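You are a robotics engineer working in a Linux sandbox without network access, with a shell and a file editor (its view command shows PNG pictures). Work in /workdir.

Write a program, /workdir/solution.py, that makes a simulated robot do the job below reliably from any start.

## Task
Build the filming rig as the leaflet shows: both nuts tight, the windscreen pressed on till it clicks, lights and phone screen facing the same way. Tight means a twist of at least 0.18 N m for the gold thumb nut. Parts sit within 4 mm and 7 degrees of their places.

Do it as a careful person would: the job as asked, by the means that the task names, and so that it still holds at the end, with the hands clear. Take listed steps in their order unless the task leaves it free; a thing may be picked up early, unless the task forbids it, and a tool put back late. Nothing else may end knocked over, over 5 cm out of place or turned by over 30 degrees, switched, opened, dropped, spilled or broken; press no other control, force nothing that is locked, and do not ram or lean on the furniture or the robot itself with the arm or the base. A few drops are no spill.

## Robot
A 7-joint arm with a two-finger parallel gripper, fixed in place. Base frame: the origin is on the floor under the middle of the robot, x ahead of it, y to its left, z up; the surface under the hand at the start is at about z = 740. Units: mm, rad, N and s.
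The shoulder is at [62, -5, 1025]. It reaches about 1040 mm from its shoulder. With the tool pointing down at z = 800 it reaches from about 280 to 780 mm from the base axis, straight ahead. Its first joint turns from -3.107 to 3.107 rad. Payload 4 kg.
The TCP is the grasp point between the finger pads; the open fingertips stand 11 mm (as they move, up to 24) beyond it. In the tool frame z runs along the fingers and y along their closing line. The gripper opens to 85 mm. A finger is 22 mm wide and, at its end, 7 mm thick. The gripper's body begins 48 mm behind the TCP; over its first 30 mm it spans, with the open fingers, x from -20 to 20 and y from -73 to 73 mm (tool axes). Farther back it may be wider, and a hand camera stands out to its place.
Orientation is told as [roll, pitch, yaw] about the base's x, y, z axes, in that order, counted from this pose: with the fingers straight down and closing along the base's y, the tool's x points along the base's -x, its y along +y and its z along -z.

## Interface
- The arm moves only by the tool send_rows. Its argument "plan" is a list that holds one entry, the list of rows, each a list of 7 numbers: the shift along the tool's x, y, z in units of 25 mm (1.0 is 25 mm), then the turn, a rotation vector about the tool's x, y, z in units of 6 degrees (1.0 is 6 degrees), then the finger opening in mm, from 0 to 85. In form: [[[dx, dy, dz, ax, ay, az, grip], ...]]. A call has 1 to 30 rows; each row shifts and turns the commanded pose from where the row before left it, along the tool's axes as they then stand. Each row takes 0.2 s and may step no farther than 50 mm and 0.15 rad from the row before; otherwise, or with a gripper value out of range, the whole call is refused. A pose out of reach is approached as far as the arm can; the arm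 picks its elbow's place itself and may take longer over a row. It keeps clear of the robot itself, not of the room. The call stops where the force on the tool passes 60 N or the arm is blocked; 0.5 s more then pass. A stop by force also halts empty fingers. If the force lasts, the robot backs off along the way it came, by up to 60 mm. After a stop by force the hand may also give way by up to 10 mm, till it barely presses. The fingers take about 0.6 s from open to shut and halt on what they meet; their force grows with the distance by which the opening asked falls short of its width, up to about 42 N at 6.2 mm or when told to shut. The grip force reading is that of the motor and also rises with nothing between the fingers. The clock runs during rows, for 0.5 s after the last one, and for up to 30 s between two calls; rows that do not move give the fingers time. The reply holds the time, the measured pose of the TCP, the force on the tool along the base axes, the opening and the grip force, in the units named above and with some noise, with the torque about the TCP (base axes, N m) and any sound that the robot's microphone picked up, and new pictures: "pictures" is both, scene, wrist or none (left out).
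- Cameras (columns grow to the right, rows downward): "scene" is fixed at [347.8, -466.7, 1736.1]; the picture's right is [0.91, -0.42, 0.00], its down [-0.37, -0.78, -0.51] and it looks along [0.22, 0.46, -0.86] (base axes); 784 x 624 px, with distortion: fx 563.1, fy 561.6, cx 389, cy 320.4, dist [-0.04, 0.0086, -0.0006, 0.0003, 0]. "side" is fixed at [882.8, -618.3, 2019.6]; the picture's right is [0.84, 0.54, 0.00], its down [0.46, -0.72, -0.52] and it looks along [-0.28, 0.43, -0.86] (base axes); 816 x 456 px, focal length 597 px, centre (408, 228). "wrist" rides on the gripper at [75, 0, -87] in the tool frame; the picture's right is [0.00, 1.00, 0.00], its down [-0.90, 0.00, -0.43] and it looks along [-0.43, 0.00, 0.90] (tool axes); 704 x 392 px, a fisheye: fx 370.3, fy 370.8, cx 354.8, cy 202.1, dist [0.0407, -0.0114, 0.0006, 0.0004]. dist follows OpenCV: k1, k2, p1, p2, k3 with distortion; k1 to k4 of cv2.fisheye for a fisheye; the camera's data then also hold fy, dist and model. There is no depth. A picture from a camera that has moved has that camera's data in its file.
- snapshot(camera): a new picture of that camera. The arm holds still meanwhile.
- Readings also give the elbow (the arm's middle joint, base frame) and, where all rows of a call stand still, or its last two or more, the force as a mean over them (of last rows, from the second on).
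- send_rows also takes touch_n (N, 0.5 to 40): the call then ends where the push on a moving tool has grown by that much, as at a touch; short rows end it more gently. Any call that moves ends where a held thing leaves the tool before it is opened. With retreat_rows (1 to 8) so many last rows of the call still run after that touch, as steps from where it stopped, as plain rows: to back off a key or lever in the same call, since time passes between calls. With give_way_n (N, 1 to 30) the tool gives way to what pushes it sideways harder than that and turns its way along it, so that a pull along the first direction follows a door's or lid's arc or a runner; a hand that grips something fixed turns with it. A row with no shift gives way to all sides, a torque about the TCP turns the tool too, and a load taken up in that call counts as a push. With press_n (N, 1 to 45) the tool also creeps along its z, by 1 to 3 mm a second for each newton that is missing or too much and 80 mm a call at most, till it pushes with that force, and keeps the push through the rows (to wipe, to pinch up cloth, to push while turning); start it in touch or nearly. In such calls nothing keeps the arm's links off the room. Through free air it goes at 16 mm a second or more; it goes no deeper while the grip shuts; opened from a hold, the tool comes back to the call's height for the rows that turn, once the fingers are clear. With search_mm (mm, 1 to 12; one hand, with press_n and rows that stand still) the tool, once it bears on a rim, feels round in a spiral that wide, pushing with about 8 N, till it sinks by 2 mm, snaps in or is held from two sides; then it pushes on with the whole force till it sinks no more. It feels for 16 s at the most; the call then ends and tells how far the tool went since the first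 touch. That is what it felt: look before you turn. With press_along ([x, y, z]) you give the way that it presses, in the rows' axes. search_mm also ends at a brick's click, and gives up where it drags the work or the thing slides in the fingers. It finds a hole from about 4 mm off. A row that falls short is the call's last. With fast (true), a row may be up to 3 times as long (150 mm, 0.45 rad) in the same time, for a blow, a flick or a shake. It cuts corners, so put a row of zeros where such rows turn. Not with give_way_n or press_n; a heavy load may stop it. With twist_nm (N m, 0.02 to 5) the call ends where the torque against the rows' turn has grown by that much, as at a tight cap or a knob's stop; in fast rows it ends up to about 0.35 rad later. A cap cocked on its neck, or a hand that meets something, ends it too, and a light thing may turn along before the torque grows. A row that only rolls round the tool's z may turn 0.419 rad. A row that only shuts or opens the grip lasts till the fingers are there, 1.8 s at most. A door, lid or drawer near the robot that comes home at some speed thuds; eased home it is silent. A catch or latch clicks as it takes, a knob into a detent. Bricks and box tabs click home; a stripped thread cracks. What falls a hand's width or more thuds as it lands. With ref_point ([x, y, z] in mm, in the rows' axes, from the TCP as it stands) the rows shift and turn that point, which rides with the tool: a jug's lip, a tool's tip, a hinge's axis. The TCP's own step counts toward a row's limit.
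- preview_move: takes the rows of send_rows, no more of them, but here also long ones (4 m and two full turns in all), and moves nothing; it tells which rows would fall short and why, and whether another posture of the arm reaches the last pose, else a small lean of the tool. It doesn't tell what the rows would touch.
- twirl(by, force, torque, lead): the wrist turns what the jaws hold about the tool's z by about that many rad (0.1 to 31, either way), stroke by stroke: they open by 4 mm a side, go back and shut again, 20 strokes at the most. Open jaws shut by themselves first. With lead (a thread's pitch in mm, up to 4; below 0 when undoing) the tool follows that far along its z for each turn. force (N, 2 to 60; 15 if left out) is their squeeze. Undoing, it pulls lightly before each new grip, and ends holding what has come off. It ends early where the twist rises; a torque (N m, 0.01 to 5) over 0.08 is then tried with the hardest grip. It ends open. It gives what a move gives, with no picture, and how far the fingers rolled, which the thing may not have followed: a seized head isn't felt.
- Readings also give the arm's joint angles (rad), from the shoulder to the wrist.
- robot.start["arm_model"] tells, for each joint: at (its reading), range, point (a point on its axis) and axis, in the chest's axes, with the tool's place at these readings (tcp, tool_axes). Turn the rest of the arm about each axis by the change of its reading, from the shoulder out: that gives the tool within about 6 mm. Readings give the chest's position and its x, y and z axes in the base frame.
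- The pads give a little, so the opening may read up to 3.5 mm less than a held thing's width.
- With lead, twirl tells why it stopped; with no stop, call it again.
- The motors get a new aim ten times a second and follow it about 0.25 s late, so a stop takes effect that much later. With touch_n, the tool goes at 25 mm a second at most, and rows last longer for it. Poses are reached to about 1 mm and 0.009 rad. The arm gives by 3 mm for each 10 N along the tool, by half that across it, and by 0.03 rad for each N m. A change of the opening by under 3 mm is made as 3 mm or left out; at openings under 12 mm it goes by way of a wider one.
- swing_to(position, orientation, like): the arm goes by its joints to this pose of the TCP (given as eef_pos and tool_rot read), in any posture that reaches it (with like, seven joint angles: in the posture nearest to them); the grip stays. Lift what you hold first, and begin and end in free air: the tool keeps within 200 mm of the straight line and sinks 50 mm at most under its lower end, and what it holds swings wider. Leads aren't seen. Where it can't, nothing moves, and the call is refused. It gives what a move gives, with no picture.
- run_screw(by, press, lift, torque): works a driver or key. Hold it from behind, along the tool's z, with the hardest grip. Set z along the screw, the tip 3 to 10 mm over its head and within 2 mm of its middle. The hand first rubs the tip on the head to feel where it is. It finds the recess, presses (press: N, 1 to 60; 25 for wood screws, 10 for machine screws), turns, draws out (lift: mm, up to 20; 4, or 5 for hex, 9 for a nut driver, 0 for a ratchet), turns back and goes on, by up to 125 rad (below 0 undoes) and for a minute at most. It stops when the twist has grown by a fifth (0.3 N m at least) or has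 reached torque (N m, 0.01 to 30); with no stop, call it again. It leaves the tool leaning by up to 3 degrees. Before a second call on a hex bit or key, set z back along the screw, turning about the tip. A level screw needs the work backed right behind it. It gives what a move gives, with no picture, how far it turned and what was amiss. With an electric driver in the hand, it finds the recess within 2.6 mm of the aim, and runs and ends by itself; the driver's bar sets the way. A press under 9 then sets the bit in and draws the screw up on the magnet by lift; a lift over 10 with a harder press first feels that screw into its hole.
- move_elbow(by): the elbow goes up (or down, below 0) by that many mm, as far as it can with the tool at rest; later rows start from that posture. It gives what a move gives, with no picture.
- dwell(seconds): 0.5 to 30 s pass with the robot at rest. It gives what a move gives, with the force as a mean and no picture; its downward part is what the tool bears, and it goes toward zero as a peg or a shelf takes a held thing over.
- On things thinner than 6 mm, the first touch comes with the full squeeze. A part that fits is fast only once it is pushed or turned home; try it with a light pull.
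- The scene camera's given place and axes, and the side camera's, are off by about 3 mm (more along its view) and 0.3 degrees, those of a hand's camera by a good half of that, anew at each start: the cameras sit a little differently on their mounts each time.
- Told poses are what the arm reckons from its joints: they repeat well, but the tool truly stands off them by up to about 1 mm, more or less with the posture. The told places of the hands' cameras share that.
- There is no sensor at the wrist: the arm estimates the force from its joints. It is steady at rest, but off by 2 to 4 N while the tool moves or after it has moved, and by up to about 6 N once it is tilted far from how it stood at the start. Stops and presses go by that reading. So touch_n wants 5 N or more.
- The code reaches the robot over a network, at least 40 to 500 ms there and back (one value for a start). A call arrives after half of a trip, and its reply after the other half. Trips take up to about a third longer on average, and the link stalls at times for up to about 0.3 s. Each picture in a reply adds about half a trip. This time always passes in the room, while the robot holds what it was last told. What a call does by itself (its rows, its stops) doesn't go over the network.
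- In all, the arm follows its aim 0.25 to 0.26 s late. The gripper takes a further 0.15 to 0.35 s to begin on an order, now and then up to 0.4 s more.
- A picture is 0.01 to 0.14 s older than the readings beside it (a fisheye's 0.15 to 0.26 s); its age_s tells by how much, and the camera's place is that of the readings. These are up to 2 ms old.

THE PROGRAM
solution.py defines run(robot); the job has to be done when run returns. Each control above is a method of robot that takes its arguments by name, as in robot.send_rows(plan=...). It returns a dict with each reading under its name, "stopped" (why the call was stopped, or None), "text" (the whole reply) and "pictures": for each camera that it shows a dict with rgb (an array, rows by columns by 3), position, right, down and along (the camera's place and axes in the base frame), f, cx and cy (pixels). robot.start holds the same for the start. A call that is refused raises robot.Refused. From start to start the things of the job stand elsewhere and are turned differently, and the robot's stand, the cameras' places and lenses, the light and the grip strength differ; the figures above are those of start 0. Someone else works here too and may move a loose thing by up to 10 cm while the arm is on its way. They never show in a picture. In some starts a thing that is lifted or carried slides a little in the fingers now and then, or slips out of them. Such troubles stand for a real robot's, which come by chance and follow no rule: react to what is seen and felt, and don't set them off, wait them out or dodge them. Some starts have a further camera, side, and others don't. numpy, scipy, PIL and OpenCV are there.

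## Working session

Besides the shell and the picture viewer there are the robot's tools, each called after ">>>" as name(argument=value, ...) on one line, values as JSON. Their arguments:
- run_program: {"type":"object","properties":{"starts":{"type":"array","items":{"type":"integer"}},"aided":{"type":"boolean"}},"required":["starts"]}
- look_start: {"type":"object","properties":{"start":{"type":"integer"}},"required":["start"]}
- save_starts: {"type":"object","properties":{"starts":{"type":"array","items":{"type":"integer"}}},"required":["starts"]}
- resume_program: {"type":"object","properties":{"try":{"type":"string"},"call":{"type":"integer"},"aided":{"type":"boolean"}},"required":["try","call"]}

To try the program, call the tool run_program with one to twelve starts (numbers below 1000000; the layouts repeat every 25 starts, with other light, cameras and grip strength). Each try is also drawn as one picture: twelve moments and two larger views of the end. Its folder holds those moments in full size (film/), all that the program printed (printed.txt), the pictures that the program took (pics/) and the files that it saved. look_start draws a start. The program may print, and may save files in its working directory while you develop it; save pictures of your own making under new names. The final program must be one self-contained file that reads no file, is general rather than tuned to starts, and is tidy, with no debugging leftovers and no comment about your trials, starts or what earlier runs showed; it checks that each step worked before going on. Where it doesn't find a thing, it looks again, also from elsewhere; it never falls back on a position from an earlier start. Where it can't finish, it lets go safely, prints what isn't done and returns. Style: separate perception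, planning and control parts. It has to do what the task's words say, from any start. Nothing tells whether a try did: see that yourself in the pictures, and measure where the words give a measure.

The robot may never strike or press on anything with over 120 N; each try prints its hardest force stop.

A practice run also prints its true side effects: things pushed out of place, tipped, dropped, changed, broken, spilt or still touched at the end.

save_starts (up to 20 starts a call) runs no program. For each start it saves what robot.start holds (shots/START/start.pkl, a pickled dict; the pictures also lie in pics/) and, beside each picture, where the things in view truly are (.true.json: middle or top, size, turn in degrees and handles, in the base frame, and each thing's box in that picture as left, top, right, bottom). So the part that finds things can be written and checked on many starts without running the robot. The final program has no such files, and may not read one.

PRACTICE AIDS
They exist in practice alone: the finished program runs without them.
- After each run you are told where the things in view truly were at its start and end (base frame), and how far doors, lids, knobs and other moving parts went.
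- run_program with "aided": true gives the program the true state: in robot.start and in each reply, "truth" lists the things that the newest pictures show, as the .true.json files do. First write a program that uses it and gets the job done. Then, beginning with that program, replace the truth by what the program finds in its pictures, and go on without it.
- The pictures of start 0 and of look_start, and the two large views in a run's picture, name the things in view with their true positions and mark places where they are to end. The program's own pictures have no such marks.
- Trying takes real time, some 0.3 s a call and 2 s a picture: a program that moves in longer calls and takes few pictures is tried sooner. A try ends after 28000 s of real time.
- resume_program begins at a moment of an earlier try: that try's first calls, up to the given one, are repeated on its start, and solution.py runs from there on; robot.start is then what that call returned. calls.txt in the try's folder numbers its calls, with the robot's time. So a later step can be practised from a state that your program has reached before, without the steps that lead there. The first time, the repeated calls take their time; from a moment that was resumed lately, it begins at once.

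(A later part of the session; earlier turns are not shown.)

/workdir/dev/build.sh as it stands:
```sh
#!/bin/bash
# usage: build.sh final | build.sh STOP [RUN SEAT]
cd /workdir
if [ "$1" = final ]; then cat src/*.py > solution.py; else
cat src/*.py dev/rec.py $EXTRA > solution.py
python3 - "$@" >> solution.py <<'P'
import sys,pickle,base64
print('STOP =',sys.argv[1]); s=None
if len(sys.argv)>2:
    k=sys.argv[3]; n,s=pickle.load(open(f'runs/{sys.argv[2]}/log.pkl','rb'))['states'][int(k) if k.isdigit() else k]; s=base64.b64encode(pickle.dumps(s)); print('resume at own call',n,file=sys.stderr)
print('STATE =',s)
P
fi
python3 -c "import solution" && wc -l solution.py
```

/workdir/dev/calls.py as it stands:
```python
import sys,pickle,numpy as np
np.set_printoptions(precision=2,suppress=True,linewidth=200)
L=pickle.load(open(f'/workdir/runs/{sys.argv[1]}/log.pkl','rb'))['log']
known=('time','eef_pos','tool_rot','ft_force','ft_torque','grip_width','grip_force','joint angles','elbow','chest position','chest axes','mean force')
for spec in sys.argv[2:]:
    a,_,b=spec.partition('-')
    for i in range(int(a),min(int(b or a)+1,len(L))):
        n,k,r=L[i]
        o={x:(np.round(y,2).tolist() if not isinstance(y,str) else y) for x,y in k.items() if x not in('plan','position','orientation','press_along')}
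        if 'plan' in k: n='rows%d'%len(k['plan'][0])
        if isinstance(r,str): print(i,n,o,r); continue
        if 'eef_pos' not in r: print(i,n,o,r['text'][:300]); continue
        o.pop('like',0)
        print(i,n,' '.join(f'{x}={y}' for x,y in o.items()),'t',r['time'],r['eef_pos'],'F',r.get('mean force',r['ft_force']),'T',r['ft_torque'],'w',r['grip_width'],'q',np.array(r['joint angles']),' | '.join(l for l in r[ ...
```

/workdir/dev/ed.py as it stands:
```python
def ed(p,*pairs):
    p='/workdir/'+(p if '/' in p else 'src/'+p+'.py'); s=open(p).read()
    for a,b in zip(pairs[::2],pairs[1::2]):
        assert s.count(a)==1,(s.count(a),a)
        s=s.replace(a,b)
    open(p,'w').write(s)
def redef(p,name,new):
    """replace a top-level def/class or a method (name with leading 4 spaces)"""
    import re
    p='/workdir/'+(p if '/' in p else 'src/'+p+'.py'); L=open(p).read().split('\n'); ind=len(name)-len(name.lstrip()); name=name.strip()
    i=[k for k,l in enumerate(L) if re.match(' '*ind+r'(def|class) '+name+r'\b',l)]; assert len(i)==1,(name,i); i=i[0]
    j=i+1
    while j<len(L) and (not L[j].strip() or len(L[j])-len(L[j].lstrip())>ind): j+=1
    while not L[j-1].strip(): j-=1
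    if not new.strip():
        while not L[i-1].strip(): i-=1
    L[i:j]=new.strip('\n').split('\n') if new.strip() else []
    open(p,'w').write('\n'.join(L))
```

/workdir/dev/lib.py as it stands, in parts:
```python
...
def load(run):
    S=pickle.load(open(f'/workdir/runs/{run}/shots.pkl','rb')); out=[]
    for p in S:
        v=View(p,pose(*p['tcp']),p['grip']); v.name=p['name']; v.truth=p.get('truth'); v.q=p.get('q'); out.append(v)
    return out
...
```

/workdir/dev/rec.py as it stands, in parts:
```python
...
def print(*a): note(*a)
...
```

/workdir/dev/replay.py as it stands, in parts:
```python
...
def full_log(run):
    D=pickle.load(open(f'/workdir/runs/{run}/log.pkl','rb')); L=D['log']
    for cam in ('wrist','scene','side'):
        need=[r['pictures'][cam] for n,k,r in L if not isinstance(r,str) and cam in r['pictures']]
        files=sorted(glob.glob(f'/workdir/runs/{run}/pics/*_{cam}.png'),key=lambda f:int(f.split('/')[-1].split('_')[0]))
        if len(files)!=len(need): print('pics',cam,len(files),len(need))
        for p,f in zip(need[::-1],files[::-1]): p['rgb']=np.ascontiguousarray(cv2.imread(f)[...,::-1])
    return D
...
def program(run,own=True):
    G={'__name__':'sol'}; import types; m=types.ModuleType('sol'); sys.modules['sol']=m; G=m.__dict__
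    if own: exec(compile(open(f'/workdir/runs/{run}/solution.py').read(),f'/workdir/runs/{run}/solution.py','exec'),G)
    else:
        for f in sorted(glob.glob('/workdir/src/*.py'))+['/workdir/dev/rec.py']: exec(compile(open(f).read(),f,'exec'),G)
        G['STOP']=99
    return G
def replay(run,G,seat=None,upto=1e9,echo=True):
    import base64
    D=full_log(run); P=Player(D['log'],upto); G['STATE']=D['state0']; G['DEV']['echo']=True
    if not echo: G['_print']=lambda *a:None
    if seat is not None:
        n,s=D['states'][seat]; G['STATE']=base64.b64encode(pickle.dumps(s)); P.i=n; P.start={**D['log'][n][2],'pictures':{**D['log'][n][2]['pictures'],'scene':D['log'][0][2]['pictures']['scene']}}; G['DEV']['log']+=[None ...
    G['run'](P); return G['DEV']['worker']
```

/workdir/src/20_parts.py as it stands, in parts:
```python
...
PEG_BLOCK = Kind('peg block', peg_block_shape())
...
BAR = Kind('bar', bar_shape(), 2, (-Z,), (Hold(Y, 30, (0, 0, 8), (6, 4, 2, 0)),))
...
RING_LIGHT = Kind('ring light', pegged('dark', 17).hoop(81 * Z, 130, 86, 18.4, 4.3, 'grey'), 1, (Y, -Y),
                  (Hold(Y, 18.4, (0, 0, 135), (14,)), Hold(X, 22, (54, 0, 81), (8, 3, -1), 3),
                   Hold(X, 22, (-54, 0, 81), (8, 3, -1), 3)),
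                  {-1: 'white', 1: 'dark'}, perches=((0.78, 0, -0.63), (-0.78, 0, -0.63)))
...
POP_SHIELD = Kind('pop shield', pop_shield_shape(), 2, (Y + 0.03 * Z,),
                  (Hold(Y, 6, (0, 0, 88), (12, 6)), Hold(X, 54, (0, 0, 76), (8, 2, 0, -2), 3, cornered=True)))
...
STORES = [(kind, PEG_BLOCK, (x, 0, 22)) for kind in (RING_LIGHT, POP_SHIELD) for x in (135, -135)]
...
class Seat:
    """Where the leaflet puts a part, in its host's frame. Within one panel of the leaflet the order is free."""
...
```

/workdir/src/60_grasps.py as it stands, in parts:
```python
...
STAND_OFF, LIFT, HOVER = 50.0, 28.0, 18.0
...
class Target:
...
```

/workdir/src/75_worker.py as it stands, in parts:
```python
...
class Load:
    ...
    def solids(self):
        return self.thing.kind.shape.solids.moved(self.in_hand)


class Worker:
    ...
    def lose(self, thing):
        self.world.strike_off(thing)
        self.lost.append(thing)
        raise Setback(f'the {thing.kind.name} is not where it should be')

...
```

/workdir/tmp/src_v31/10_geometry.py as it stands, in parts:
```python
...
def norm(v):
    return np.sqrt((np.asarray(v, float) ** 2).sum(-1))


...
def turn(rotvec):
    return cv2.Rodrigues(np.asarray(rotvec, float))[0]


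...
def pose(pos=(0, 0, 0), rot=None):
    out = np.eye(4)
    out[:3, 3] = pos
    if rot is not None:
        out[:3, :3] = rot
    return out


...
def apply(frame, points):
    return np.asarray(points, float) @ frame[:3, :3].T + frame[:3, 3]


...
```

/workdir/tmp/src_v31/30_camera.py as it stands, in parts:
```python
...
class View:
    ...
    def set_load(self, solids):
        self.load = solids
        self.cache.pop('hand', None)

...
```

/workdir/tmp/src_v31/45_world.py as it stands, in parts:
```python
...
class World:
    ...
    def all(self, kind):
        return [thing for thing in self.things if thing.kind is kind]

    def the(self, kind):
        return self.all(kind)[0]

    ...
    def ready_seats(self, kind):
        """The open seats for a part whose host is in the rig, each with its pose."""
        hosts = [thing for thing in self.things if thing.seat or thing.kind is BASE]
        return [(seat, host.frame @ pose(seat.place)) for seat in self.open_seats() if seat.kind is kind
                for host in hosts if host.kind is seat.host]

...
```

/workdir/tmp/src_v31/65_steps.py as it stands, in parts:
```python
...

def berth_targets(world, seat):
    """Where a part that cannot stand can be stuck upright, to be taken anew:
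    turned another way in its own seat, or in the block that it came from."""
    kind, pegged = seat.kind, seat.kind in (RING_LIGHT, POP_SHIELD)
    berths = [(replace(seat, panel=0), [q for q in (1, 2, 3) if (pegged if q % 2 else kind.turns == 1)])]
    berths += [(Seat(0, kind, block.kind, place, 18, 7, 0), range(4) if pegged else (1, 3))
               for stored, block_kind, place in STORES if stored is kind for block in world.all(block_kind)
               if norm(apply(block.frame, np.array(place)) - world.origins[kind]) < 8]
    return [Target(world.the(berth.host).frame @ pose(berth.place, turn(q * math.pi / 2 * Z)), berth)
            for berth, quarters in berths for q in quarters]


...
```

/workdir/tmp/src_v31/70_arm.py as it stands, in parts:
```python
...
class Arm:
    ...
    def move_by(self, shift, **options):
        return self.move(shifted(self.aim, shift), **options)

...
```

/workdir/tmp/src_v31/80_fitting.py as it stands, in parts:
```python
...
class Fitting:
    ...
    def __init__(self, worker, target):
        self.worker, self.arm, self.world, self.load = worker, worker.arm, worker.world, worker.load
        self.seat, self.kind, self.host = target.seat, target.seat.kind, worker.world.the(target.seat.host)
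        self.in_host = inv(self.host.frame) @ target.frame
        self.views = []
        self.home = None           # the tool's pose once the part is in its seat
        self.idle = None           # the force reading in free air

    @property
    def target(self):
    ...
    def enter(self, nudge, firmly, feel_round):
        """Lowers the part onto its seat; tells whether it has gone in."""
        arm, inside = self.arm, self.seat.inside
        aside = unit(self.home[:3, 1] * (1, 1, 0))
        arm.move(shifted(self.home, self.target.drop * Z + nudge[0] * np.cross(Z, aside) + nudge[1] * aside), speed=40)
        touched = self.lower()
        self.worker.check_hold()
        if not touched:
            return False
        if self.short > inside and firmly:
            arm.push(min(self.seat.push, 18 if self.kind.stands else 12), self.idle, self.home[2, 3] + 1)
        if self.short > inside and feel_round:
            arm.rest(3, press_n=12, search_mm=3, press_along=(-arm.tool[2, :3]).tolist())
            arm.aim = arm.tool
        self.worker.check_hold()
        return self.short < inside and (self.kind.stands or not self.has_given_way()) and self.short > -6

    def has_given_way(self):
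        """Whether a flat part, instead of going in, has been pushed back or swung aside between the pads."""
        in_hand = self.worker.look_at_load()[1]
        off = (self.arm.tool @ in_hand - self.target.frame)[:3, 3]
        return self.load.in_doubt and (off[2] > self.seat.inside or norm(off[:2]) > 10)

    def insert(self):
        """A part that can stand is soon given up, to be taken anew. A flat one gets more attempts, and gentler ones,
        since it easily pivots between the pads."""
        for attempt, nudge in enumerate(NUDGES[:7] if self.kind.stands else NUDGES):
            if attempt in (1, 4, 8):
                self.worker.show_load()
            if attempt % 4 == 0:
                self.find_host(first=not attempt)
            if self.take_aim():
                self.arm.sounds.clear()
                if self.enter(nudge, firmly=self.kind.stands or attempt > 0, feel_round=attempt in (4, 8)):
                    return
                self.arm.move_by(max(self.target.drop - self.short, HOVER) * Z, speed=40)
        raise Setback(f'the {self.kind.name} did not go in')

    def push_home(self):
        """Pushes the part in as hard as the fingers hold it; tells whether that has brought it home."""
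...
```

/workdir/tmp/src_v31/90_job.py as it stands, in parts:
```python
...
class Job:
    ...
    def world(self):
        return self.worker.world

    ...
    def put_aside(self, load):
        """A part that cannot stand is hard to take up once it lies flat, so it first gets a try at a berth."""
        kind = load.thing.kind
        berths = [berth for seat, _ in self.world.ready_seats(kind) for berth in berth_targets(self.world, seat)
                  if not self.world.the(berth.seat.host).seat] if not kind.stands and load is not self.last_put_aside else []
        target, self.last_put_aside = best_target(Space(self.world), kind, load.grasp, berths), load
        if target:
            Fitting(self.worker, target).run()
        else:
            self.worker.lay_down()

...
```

```bash
cd /workdir; for r in 227 228 230 231; do echo "## $r $(grep -E "Setback|DROPPED" runs/032_start$r/notes.txt | grep -v "slipped out" | cut -c1-70 | tr '\n' ' ')"; grep "refit phone\|seated phone" runs/032_start$r/notes.txt | tail -1 | grep -o " t[0-9]*$"; done; for r in 229 232; do echo "## $r"; grep -vE "  load  |push [0-9]|host|refit|learn|=== " runs/032_start$r/notes.txt | cut -c1-125 | grep -A400 "DROPPED light" | head -34; done
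```

```text
## 227 [181] Setback: the thumb nut is not where it should be. [407] DROPPED microphone [505] DROPPED phone [603] DROPPED light filter [678] DROPPED pop shield 
 t0
## 228 [282] DROPPED microphone [358] DROPPED phone [411] DROPPED light filter [430] Setback: the fingers missed the light filter. [511] DROPPED pop shield 
 t0
## 230 [338] DROPPED microphone [397] DROPPED phone [516] DROPPED pop shield 
 t0
## 231 [259] DROPPED microphone [328] DROPPED phone [378] DROPPED light filter [446] DROPPED pop shield 
 t0
## 229
[609] DROPPED light filter
[609] Setback: the light filter slipped out of the fingers.
[616]   NEAR light filter 0.64(0.68/0.96/258) [  1.92 -10.12 -98.18] tilt 90  T[-0.6 -1.  -0.8] t90
[616] take light filter cost 4.3 w 23.5 tilt 0 up-tilt 90
[627]   width 24.0
[649]   seated fill light 0.41(0.66/0.64/356) [-0.66  0.21  0.18] [ 0.37  0.74 -0.02]  T[-1.1 -0.8 -1. ] t0
[650] SOUND thud
[651] Setback: the light filter slipped out of the fingers.
[660]   NEAR light filter 0.67(0.73/0.95/220) [ 105.38  -57.24 -198.8 ] tilt 90  T[-0.9 -1.4 -1.1] t90
[660] Setback: no way was found to take the light filter.
[660] REVIEW
[669] REFUSED swing_to it found no way there; nothing moved
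[678]   NEAR light filter 0.61(0.66/0.96/135) [0.43 0.5  0.06] tilt 89  T[-1.3 -1.9 -1.2] t90
[686]   seated microphone mount 0.77(0.86/0.92/249) [0.11 0.03 0.07] [0.34 0.08 0.28]  T[-0.9 -0.6 -1.1] t0
[686]   seated fill light 0.41(0.65/0.65/381) [-0.46  0.11  0.2 ] [0.36 0.55 0.07]  T[-1.1 -0.9 -1.2] t0
[686]   seated phone cradle 0.57(0.66/0.87/377) [ 0.21 -0.16  0.89] [-0.59 -0.14  0.46]  T[-0.4 -0.3 -1.1] t0
[686]   seated ring light 0.70(0.87/0.83/173) [0.26 0.27 0.09] [ 0.39 -0.23  0.08]  T[-1.3 -0.9 -0.8] t0
[686]   seated microphone 0.46(0.72/0.67/154) [0.13 0.21 0.31] [-0.02 -0.05 -0.  ]  T[-0.6 -0.6 -0.7] t0
[686]   seated phone 0.67(0.83/0.82/215) [-0.43 -0.05  0.06] [-0.04  0.18 -0.02]  T[-1.2 -1.1 -0.6] t0
[686] take light filter cost 7.1 w 23.5 tilt 25 up-tilt 112
[698] Setback: the fingers missed the light filter.
[698] REVIEW
[708] REFUSED swing_to it found no way there; nothing moved
[717]   NEAR light filter 0.66(0.75/0.92/136) [  1.07 -12.93   0.7 ] tilt 89  T[-1.2 -1.1 -1.5] t90
[717]   CHANGES [['light filter'], []]
[725]   seated microphone mount 0.74(0.82/0.92/246) [ 0.23  0.09 -0.15] [ 0.2  -0.07  0.19]  T[-0.9 -0.5 -1.1] t0
[725]   seated fill light 0.41(0.65/0.64/381) [-0.55  0.08  0.26] [0.33 0.66 0.13]  T[-1.1 -0.8 -1.2] t0
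[725]   seated phone cradle 0.53(0.63/0.85/379) [ 0.19 -0.02  0.79] [-0.4  -0.01  0.38]  T[-0.4 -0.2 -1.2] t0
[725]   seated ring light 0.71(0.87/0.84/175) [0.34 0.25 0.23] [ 0.39 -0.31  0.02]  T[-1.3 -0.8 -0.8] t0
[725]   seated microphone 0.45(0.70/0.67/158) [-0.12  0.24  0.41] [-0.02  0.13  0.  ]  T[-0.7 -0.5 -0.8] t0
[725]   seated phone 0.65(0.81/0.83/216) [-0.36 -0.18 -0.11] [-0.07  0.19 -0.13]  T[-1.3 -1.  -0.7] t0
[725] SHOVE light filter [-12.31 -54.63   0.  ] 25
[742]   NEAR light filter 0.69(0.72/0.97/267) [ -9.94 -36.72  -0.91] tilt 90  T[-0.5 -0.8 -1.2] t90
[742] take light filter cost 4.2 w 23.5 tilt 15 up-tilt 105
## 232
[437] DROPPED light filter
[437] Setback: the light filter slipped out of the fingers.
[444]   NEAR light filter 0.57(0.64/0.91/255) [-10.32   3.09 -96.82] tilt 90  T[-0.  -0.2 -1.8] t90
[444] take light filter cost 4.36 w 23.5 tilt 15 up-tilt 75
[455]   width 24.1
[462]   load SLIP [ 0.05  0.38 -1.4 ] [-0.13  2.91  0.34]  T[ 1.  -2.9 -2.3] t1
[475]   seated fill light 0.43(0.72/0.69/37) [ 0.12 -0.4  -0.75] [ 0.27  0.03 -0.52]  T[ 1.1 -0.7 -2.9] t0
[480]   SHOWN [-0.94 -0.19  2.8 ] [ 0.41 -0.03  0.18]  T[2.2 0.7 0.4] t102
[489]   enter False ((0, 0),) [False, False] short 47.1 [-2.03  1.86]
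[495]   SHOWN [ 0.09 -0.15 -0.13] [ 0.14  0.55 -0.07]  T[2.1 0.6 0.3] t102
[499] Setback: the light filter sits badly in the fingers.
[499] PARK
[509] REVIEW
[516] REFUSED swing_to it found no way there; nothing moved
[519] REFUSED swing_to it found no way there; nothing moved
[528]   NEAR rig 0.44(0.58/0.75/2832) [-1.17  0.08  1.43] tilt 1  T[ -9.9 -12.7 -48.1] t0
[528]   NEAR leaflet 0.36(0.52/0.70/485) [ 0.24  0.99 -4.3 ] tilt 0  T[-3.9 -3.8 -0.1] t0
[528]   CHANGES [['leaflet'], []]
[535]   NEAR rig 0.43(0.58/0.74/1830) [ 1.63 -0.13 -0.99] tilt 1  T[-11.6 -12.6 -47.3] t0
[535]   seated microphone mount 0.73(0.80/0.96/132) [ 0.09 -0.63  0.02] [ 0.14 -0.01 -0.12]  T[ 0.4 -1.  -3.3] t0
[535]   seated fill light 0.20(0.37/0.61/45) [0.78 0.03 1.59] [-1.1  -1.78  2.31]  T[-2.9  2.3 -1.2] t0
[535]   PROUD fill light
[544]   PRESSED fill light 20.0 short 1.38 []
[544]   seated phone cradle 0.42(0.58/0.74/340) [0.04 1.19 1.77] [ 0.8  -0.14 -0.12]  T[ 0.1  1.5 -1.5] t0
[544]   seated ring light 0.69(0.83/0.87/170) [ 0.1  -0.44  0.57] [ 0.02  0.18 -0.51]  T[ 1.  -0.1 -1.3] t0
[544]   seated microphone 0.59(0.86/0.79/40) [ 0.4  -1.03  0.87] [ 0.09 -0.09  0.  ]  T[-0. -1. -3.] t0
[544]   seated phone 0.64(0.78/0.84/224) [0.01 1.   1.43] [ 0.24 -0.58  0.43]  T[-0.2  1.1 -1. ] t0
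[544] take light filter cost 4.97 w 23.5 tilt 52 up-tilt 38
[550]   NEAR light filter 0.36(0.58/0.64/151) [0.86 1.97 0.63] tilt 90  T[ 1.  -2.6 -1.1] t90
[552]   NEAR light filter 0.35(0.60/0.60/291) [-0.7  -0.    0.08] tilt 90  T[ 2.2 -2.6 -1.9] t90
[556]   width 23.5
[563]   load SLIP [-0.65  0.08  1.84] [-0.05  0.07  0.03]  T[ 0.3  1.4 -1.7] t0
[567]   SHOWN [-0.96  0.02  3.35] [-0.12 -0.18 -0.3 ]  T[1.2 0.7 0.3] t73
[576]   load SLIP [13.81  0.16 -8.  ] [-0.09 19.04  0.1 ]  T[-3.   3.5  2.9] t0
```

```bash
cd /workdir; F='  load  |push [0-9]|refit|learn|=== |seated|REFUSED|NEAR rig'; grep -vE "$F" runs/032_start229/notes.txt | cut -c1-115 | sed -n '/^\[627\]/,/^\[651\]/p;/^\[742\] take/,$p' | head -36; echo; grep -vE "$F|host" runs/032_start232/notes.txt | cut -c1-115 | sed -n '/^\[576\]/,$p' | head -34
```

```text
[627]   width 24.0
[634]   host fill light 0.00(0.00/0.00/0) [0. 0. 0.] [0. 0. 0.]  T[-0.8 -1.2 -0.3] t0
[649]   host fill light 0.00(0.00/0.00/0) [0. 0. 0.] [0. 0. 0.]  T[-1.1 -0.8 -1. ] t0
[649]   host fill light 0.41(0.65/0.64/357) [-0.23 -0.02  0.12] [0.15 0.35 0.02]  T[-0.8 -0.7 -1.1] t0
[649]   host fill light 0.40(0.64/0.64/357) [-0.21 -0.21 -1.43] [0.13 0.31 0.17]  T[-0.9 -0.5 -1.6] t0
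[649]   host fill light 0.37(0.59/0.64/361) [-0.3  -0.39 -2.05] [-0.13 -0.22  0.15]  T[-0.8 -0.4 -3. ] t0
[649]   host fill light 0.29(0.47/0.63/375) [-0.72  0.85 -1.92] [-0.14 -0.29 -0.45]  T[-0.3 -1.6 -6.1] t0
[649]   host fill light 0.25(0.39/0.64/379) [-1.3   2.16 -1.53] [-0.01 -0.25 -0.53]  T[ 0.2 -2.9 -9.5] t0
[649]   host fill light 0.22(0.34/0.65/387) [-0.44  0.44 -0.24] [-0.05 -0.18 -0.39]  T[ -0.6  -1.2 -13.8] t0
[649]   host fill light 0.22(0.34/0.67/382) [-0.13 -0.65 -0.25] [-0.02 -0.03 -0.01]  T[ -0.9  -0.1 -16.8] t0
[650] SOUND thud
[651] Setback: the light filter slipped out of the fingers.
[742] take light filter cost 4.2 w 23.5 tilt 15 up-tilt 105
[751]   width 24.0
[753] lay down
[763] take light filter cost 4.97 w 23.5 tilt 52 up-tilt 38
[775]   width 24.0
[781]   load SLIP [-3.85 -0.91  7.41] [ 0.55 -0.02 -0.16]  T[-5.4 -0.1  1.3] t5
[781]   host fill light 0.42(0.60/0.75/86) [-0.05  0.65 -0.11] [-0.07 -0.    0.54]  T[-1.  -1.5 -1.1] t0
[786]   SHOWN [-1.89 -0.69  0.87] [ 0.37 -2.87 -0.12]  T[-1.3 -0.6 -3.3] t43
[790]   load SLIP [-1.03 -0.53  3.26] [ 0.33  0.01 -0.19]  T[-1.5 -1.2 -0.1] t3
[790]   host fill light 0.50(0.69/0.75/202) [ 0.95 -0.57 -0.45] [ 0.04  0.03 -0.67]  T[-2.  -0.9 -0.7] t0
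[795]   SHOWN [ 1.15 -0.71  1.84] [ 0.44 -0.14 -0.14]  T[-1.8  1.  -1.3] t43
[799]   host fill light 0.53(0.73/0.75/318) [ 0.21 -0.05 -0.25] [0.07 0.05 0.12]  T[-2.2 -0.9 -0.4] t0
[804]   enter False ((0, 0),) [False, False] short 39.07 [-0.41  1.04]
[810]   SHOWN [-1.01 -0.57 -1.45] [ 0.33 -0.03 -0.23]  T[-2.2 -0.4 -2.3] t42
[814]   load SLIP [-0.97 -0.31  3.01] [ 0.21  0.01 -0.19]  T[-1.1 -1.1 -0.1] t3
[814]   host fill light 0.53(0.72/0.75/345) [ 0.1  -0.08 -0.06] [0.08 0.08 0.22]  T[-2.3 -0.8 -0.4] t0
[825]   enter False ((0, 0),) [True, False] short 36.65 [-0.71  0.37]
[828]   host fill light 0.54(0.73/0.75/344) [ 0.24 -0.32 -0.12] [-0.   -0.05  0.18]  T[-1.5 -0.5 -0.2] t0
[835] SOUND thud
[843] Setback: the light filter slipped out of the fingers.
[851]   NEAR light filter 0.67(0.73/0.94/230) [ 141.48   24.08 -131.69] tilt 90  T[ 0.  -1.5 -1.3] t90
[851] Setback: no way was found to take the light filter.
[851] REVIEW
[877]   host microphone mount 0.72(0.80/0.92/248) [ 0.35 -0.14 -0.12] [0.   0.01 0.3 ]  T[-1.2 -0.5 -1.2] t0

[576]   load SLIP [13.81  0.16 -8.  ] [-0.09 19.04  0.1 ]  T[-3.   3.5  2.9] t0
[576]   enter False ((0, 0),) [False, False] short -0.09 [-0.53 -0.4 ]
[577] SOUND thud
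[581]   SHOWN [-0.12  0.23  0.25] [-0.16 -0.28  0.02]  T[0.8 1.1 0.1] t72
[589]   enter False ((0, 0),) [True, False] short -12.92 [-0.03 -0.87]
[597]   enter False ((1.5, 0),) [True, False] short -12.94 [ 0.75 -1.4 ]
[605]   enter False ((-1.5, 0),) [True, False] short -11.75 [-1.32  0.41]
[610]   SHOWN [-0.07  0.22  0.16] [-0.2  -0.07 -0.06]  T[0.7 0.8 0.8] t73
[620]   NEAR fill light 0.30(0.42/0.75/125) [ 60.57 -28.39 -98.21] tilt 91  T[0.8 1.  0.6] t90
[627]   enter False ((0, 0),) [True, True] short -11.97 [ 0.2  -0.67]
[635]   enter False ((0, 1.5),) [True, False] short -13.5 [-0.77 -1.45]
[643]   enter False ((0, -1.5),) [True, False] short -12.18 [1.15 1.1 ]
[651]   enter False ((3, 0),) [True, False] short -12.75 [ 2.37 -2.2 ]
[656]   SHOWN [-0.16 -0.08  0.3 ] [-0.1  -0.1  -0.37]  T[1.1 1.2 0.4] t72
[666]   NEAR fill light 0.29(0.40/0.75/130) [ 60.42 -28.72 -97.86] tilt 91  T[0.7 1.6 0.6] t90
[673]   enter False ((0, 0),) [True, True] short -12.2 [ 0.76 -1.  ]
[681]   enter False ((-3, 0),) [True, False] short -13.75 [-1.6   1.14]
[689]   enter False ((1.5, 1.5),) [True, False] short -12.57 [ 0.41 -2.7 ]
[697]   enter False ((-1.5, -1.5),) [True, False] short -14.11 [0.64 1.36]
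[698] Setback: the light filter did not go in.
[698] PARK
[699] SOUND thud, thud, thud
[700] SOUND thud
[700] Setback: the light filter slipped out of the fingers.
[707]   NEAR light filter 0.24(0.43/0.57/193) [  48.8   -21.07 -281.82] tilt 90  T[ 524.3 -359.8 -739.2] t90
[707] REVIEW
[725]   NEAR leaflet 0.37(0.54/0.70/490) [-0.13 -8.7  -5.49] tilt 0  T[-3.9 -3.4  0.1] t0
[725]   CHANGES [['leaflet'], []]
[725]   NEAR light filter 0.02(0.11/0.21/246) [-0.01 -0.    0.  ] tilt 90  T[ 534.8  119.  -739.5] t90
[725]   NEAR light filter 0.02(0.09/0.22/258) [-56.73  -1.57  -0.01] tilt 90  T[ 520.9  122.6 -739.5] t90
[725]   NEAR light filter 0.00(0.13/0.04/177) [ 0.06  0.   -0.  ] tilt 90  T[ 163.1  112.  -739.5] t90
[725]   NEAR light filter 0.02(0.10/0.24/221) [68.87 -4.52  0.07] tilt 90  T[ 540.2  124.1 -739.5] t90
[735]   NEAR leaflet 0.44(0.62/0.71/968) [ 0.46  0.94 -0.76] tilt 0 
[735]   NEAR light filter 0.02(0.10/0.18/313) [ 0.02 -0.05 -0.  ] tilt 90  T[ 534.1  120.7 -739.5] t90
```

```bash
cd /workdir; python dev/calls.py 032_start232 695-700 | cut -c1-210; grep -E "^\[(578|579|58[0-9]|61[0-9]|620)\].*(host|seated)" runs/032_start232/notes.txt | cut -c1-100 | head -6; grep -B1 "enter False" runs/0{28,29,30,31,32}_*/notes.txt | grep -A1 SLIP | grep -v "^--" | cut -c6-140
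```

```text
695 rows9 touch_n=8 t 1908.6 [360.7, 23.1, 958.3] F [-0.3, 0.2, 1.3] T [-0.07, -0.34, -0.02] w 23.2 q [-0.25  0.48 -0.01  1.74 -0.31  1.49 -0.43] joints allow a turn about the tool's z of: [3.491, -5.236]
696 rows2  t 1909.6 [362.5, 20.9, 958.5] F [-1.0, 1.5, 0.7] T [-0.18, -0.36, -0.01] w 23.2 q [-0.25  0.49 -0.    1.73 -0.3   1.5  -0.43] joints allow a turn about the tool's z of: [3.491, -5.061]
697 rows22 touch_n=8 t 1914.7 [362.9, 20.7, 903.4] F [-1.5, -0.2, 0.9] T [-0.02, -0.37, -0.1] w 23.2 q [-0.27  0.58 -0.03  1.8  -0.3   1.35 -0.39] joints allow a turn about the tool's z of: [3.491, -5.061]
698 rows15  t 1918.3 [363.2, 20.3, 982.1] F [0.4, 0.6, -0.6] T [0.05, -0.16, 0.03] w 23.2 q [-0.27  0.46 -0.03  1.7  -0.3   1.56 -0.46] joints allow a turn about the tool's z of: [3.316, -5.061]
699 rows4  t 1919.6 [363.3, 20.1, 1063.9] F [-0.5, -1.0, 0.6] T [0.21, -0.34, -0.17] w 0.0 q [-0.27  0.37 -0.03  1.54 -0.31  1.78 -0.53] joints allow a turn about the tool's z of: [2.967, -5.061] | heard: thud,
700 rows4  t 1921.0 [363.3, 20.1, 1063.7] F [-0.31, -1.01, 0.54] T [0.21, -0.32, -0.18] w 0.0 q [-0.27  0.37 -0.03  1.54 -0.31  1.79 -0.53] joints allow a turn about the tool's z of: [2.967, -5.061] | heard: th
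[584]   host fill light 0.32(0.47/0.68/371) [-0.38 -0.91  0.32] [-0.02 -0.04 -0.01]  T[ 61.2 -27.2 -
[620]   host fill light 0.07(0.12/0.66/133) [1.46 1.16 0.12] [-0.03  0.01  0.21]  T[ 59.9 -28.6 -97.
[620]   seated fill light 0.08(0.27/0.35/44) [-0.33  0.1   1.97] [ 0.38  0.46 -0.56]  T[ 61.4 -27.4 
[620]   host fill light 0.08(0.27/0.35/39) [-0.82 -0.49  0.1 ] [ 0.02  0.   -0.36]  T[ 62.2 -26.9 -9
[620]   host fill light 0.09(0.28/0.37/43) [-1.05 -0.99  0.16] [-0.02  0.01 -0.19]  T[ 62.4 -26.4 -9
[620]   host fill light 0.12(0.35/0.37/41) [-0.42 -0.65  0.06] [ 0.01  0.01 -0.17]  T[  61.8  -26.8 
028_start168/notes.txt-[176]   load SLIP [-10.92   0.15   6.85] [-0.03 -3.25  0.02]  T[-3.2  0.1  1.1] t13
028_start168/notes.txt:[176]   enter False ((0, 0),) [True, True] short 6.36 [1.29 1.55]
029_start203/notes.txt-[410]   load SLIP [-0.31 -0.07 -2.4 ] [ 0.03 -1.48  0.09]  T[-0.2  0.5 -0.5] t0
029_start203/notes.txt:[410]   enter False ((0, 0),) [False, False] short 31.82 [-0.19  1.22]
030_start216/notes.txt-[402]   load SLIP [-1.36 -0.17 -6.36] [ 0.13 -1.52 -0.05]  T[-0.3  1.3  0.1] t0
030_start216/notes.txt:[402]   enter False ((0, 0),) [False, False] short 26.58 [-0.11 -1.11]
030_start220/notes.txt-[338]   load SLIP [-7.03  0.15  2.16] [-0.08 -6.96  0.05]  T[2.9 0.5 2.9] t0
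030_start220/notes.txt:[338]   enter False ((0, 0),) [False, False] short -0.5 [0.27 1.07]
031_start224/notes.txt-[790]   load SLIP [-13.    -0.01  -5.59] [-0.04 18.92 -0.09]  T[ -5.4   1.2 -11.3] t1
031_start224/notes.txt:[790]   enter False ((0, 0),) [False, False] short 34.16 [-1.31  0.02]
032_start232/notes.txt-[576]   load SLIP [13.81  0.16 -8.  ] [-0.09 19.04  0.1 ]  T[-3.   3.5  2.9] t0
032_start232/notes.txt:[576]   enter False ((0, 0),) [False, False] short -0.09 [-0.53 -0.4 ]
```

```bash
cd /workdir; export OMP_NUM_THREADS=1 OPENBLAS_NUM_THREADS=1; cat > tmp/a.py <<'E'
import sys; sys.path.insert(0,'dev')
from replay import *
for run,c in [a.split(':') for a in sys.argv[1:]]:
    c=int(c); G=program(run,True); S=pickle.load(open(f'runs/{run}/log.pkl','rb'))['states']; key=max((k for k in S if str(k)[0]=='c' and S[k][0]<c),key=lambda k:S[k][0])
    def after(r,o,h,v,*a,**k):
        if len(G['DEV']['log'])-1!=c: return
        w=G['DEV']['worker']; v.set_load(G['Solids']()); out=[]
        for f in (h,r[0]):
            fit=G['examine'](o.kind,v.tool@f,[v],w.world.solids(),G['springs'](.5,.01),(3,2)); out.append(G['brief'](fit))
        print(run,c,o.kind.name,r[1],out)
    G['hook'](G['Outline'],'locate',after); replay(run,G,seat=key,upto=c,echo=False)
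E
python tmp/a.py 029_start203:410 030_start216:402 030_start220:338 031_start224:790 032_start232:576 028_start168:176; grep -E "load SLIP.* t([4-9]|[1-8][0-9])$" runs/0{27,28,29,30,31,32}_*/notes.txt | cut -c6-120 | head -14
```

```text
029_start203 410 light filter True ['0.30(0.34/0.99/46)', '0.28(0.32/0.99/46)']
030_start216 402 light filter True ['0.70(0.85/0.96/33)', '0.73(0.91/0.96/32)']
030_start220 338 light filter [False] ['0.61(0.95/1.00/11)', '0.61(0.95/1.00/11)']
DIVERGED at 751 send_rows swing_to
DIVERGED at 562 swing_to send_rows
DIVERGED at 59 send_rows swing_to
028_start168/notes.txt:[15]   load SLIP [4.7  0.08 7.71] [ 0.01 -0.04  0.06]  T[-2.5 -5.8  4. ] t59
028_start168/notes.txt:[61]   load SLIP [-4.64  0.04  2.61] [-0.02 -3.05  0.03]  T[-2.8  3.1  3.3] t4
028_start168/notes.txt:[131]   load SLIP [ 3.21 -0.37 -3.73] [ 0.13  3.07 -0.03]  T[-1.3  0.6  1.5] t6
028_start168/notes.txt:[176]   load SLIP [-10.92   0.15   6.85] [-0.03 -3.25  0.02]  T[-3.2  0.1  1.1] t13
028_start168/notes.txt:[272]   load SLIP [ 3.22  0.   -3.88] [0.15 3.2  0.03]  T[-2.8  0.3  1.8] t10
028_start168/notes.txt:[331]   load SLIP [ 2.94 -0.06 -4.39] [0.02 4.75 0.03]  T[-2.1 -0.7  0.5] t10
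028_start168/notes.txt:[340]   load SLIP [-6.29 -0.24  0.24] [ 0.01 -1.48  0.01]  T[-2.4 -0.7  0.7] t9
028_start168/notes.txt:[356]   load SLIP [ 1.92 -0.32 -5.27] [ 0.04  3.2  -0.  ]  T[-2.5 -0.7  0.8] t11
028_start168/notes.txt:[407]   load SLIP [ 2.77  0.26 -2.46] [-0.01  3.08  0.26]  T[-3.1  0.8  2.1] t10
028_start168/notes.txt:[451]   load SLIP [-1.05  0.39  5.58] [ 0.09 -5.02  0.09]  T[-2.8  1.2  1.3] t10
028_start168/notes.txt:[460]   load SLIP [-1.    0.46  5.92] [ 0.18 -5.01  0.12]  T[-3.6  1.1  1.1] t9
028_start168/notes.txt:[469]   load SLIP [-1.    0.43  6.34] [ 0.15 -5.03  0.07]  T[-3.1  1.4  2. ] t9
028_start168/notes.txt:[475]   load SLIP [-0.94  0.54  6.06] [ 0.08 -4.95  0.13]  T[-3.2  1.2  1.9] t9
028_start168/notes.txt:[481]   load SLIP [-0.95  0.24  6.3 ] [ 0.2  -5.    0.01]  T[-3.2  1.7  1.4] t9
```

```bash
cd /workdir; cat > tmp/e.py <<'E'
import sys; sys.path.insert(0,'dev')
from ed import *
ed('80_fitting',"""        self.idle = None           # the force reading in free air
""","""        self.idle = None           # the force reading in free air
        self.voids = 0             # how often the part has been lowered without meeting anything
""",
"""        if not touched:
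            return False
""","""        if not touched:
            self.voids += 1
            return False
""",
"""        return self.short < inside and (self.kind.stands or not self.has_given_way()) and self.short > -6
""","""        doubtful = firmly and not self.kind.stands and abs(self.short) > 1.5
        return -6 < self.short < inside and not (doubtful and self.has_given_way())
""",
"""                self.arm.move_by(max(self.target.drop - self.short, HOVER) * Z, speed=40)
""","""                self.arm.move_by(max(self.target.drop - self.short, HOVER) * Z, speed=40)
                if self.voids > 1 and self.host.seat and self.host.kind is not BAR:
                    self.worker.lose(self.host)
""")
redef('65_steps','berth_targets','''
def turned_targets(world, berth, quarters):
    return [Target(world.the(berth.host).frame @ pose(berth.place, turn(q * math.pi / 2 * Z)), berth) for q in quarters]


def block_targets(world, kind):
    """The poses in which a flat part can go back into the block that it came from."""
    return [target for stored, block_kind, place in STORES if stored is kind for block in world.all(block_kind)
            if norm(apply(block.frame, np.array(place)) - world.origins[kind]) < 8
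            for target in turned_targets(world, Seat(0, kind, block_kind, place, 18, 7, 0),
                                         range(4) if block_kind is PEG_BLOCK else (1, 3))]


def berth_targets(world, seat):
    """Where a part that cannot stand can be stuck upright, to be taken anew:
    turned another way in its own seat, or in its block."""
    pegged = seat.kind in (RING_LIGHT, POP_SHIELD)
    quarters = [q for q in (1, 2, 3) if (pegged if q % 2 else seat.kind.turns == 1)]
    return turned_targets(world, replace(seat, panel=0), quarters) + block_targets(world, seat.kind)
''')
ed('90_job',"""        berths = [berth for seat, _ in self.world.ready_seats(kind) for berth in berth_targets(self.world, seat)
                  if not self.world.the(berth.seat.host).seat] if not kind.stands and load is not self.last_put_aside else []
""","""        berths = [] if kind.stands or load is self.last_put_aside else block_targets(self.world, kind)
""")
E
python tmp/e.py; dev/build.sh 99
```

```text
3167 solution.py
```

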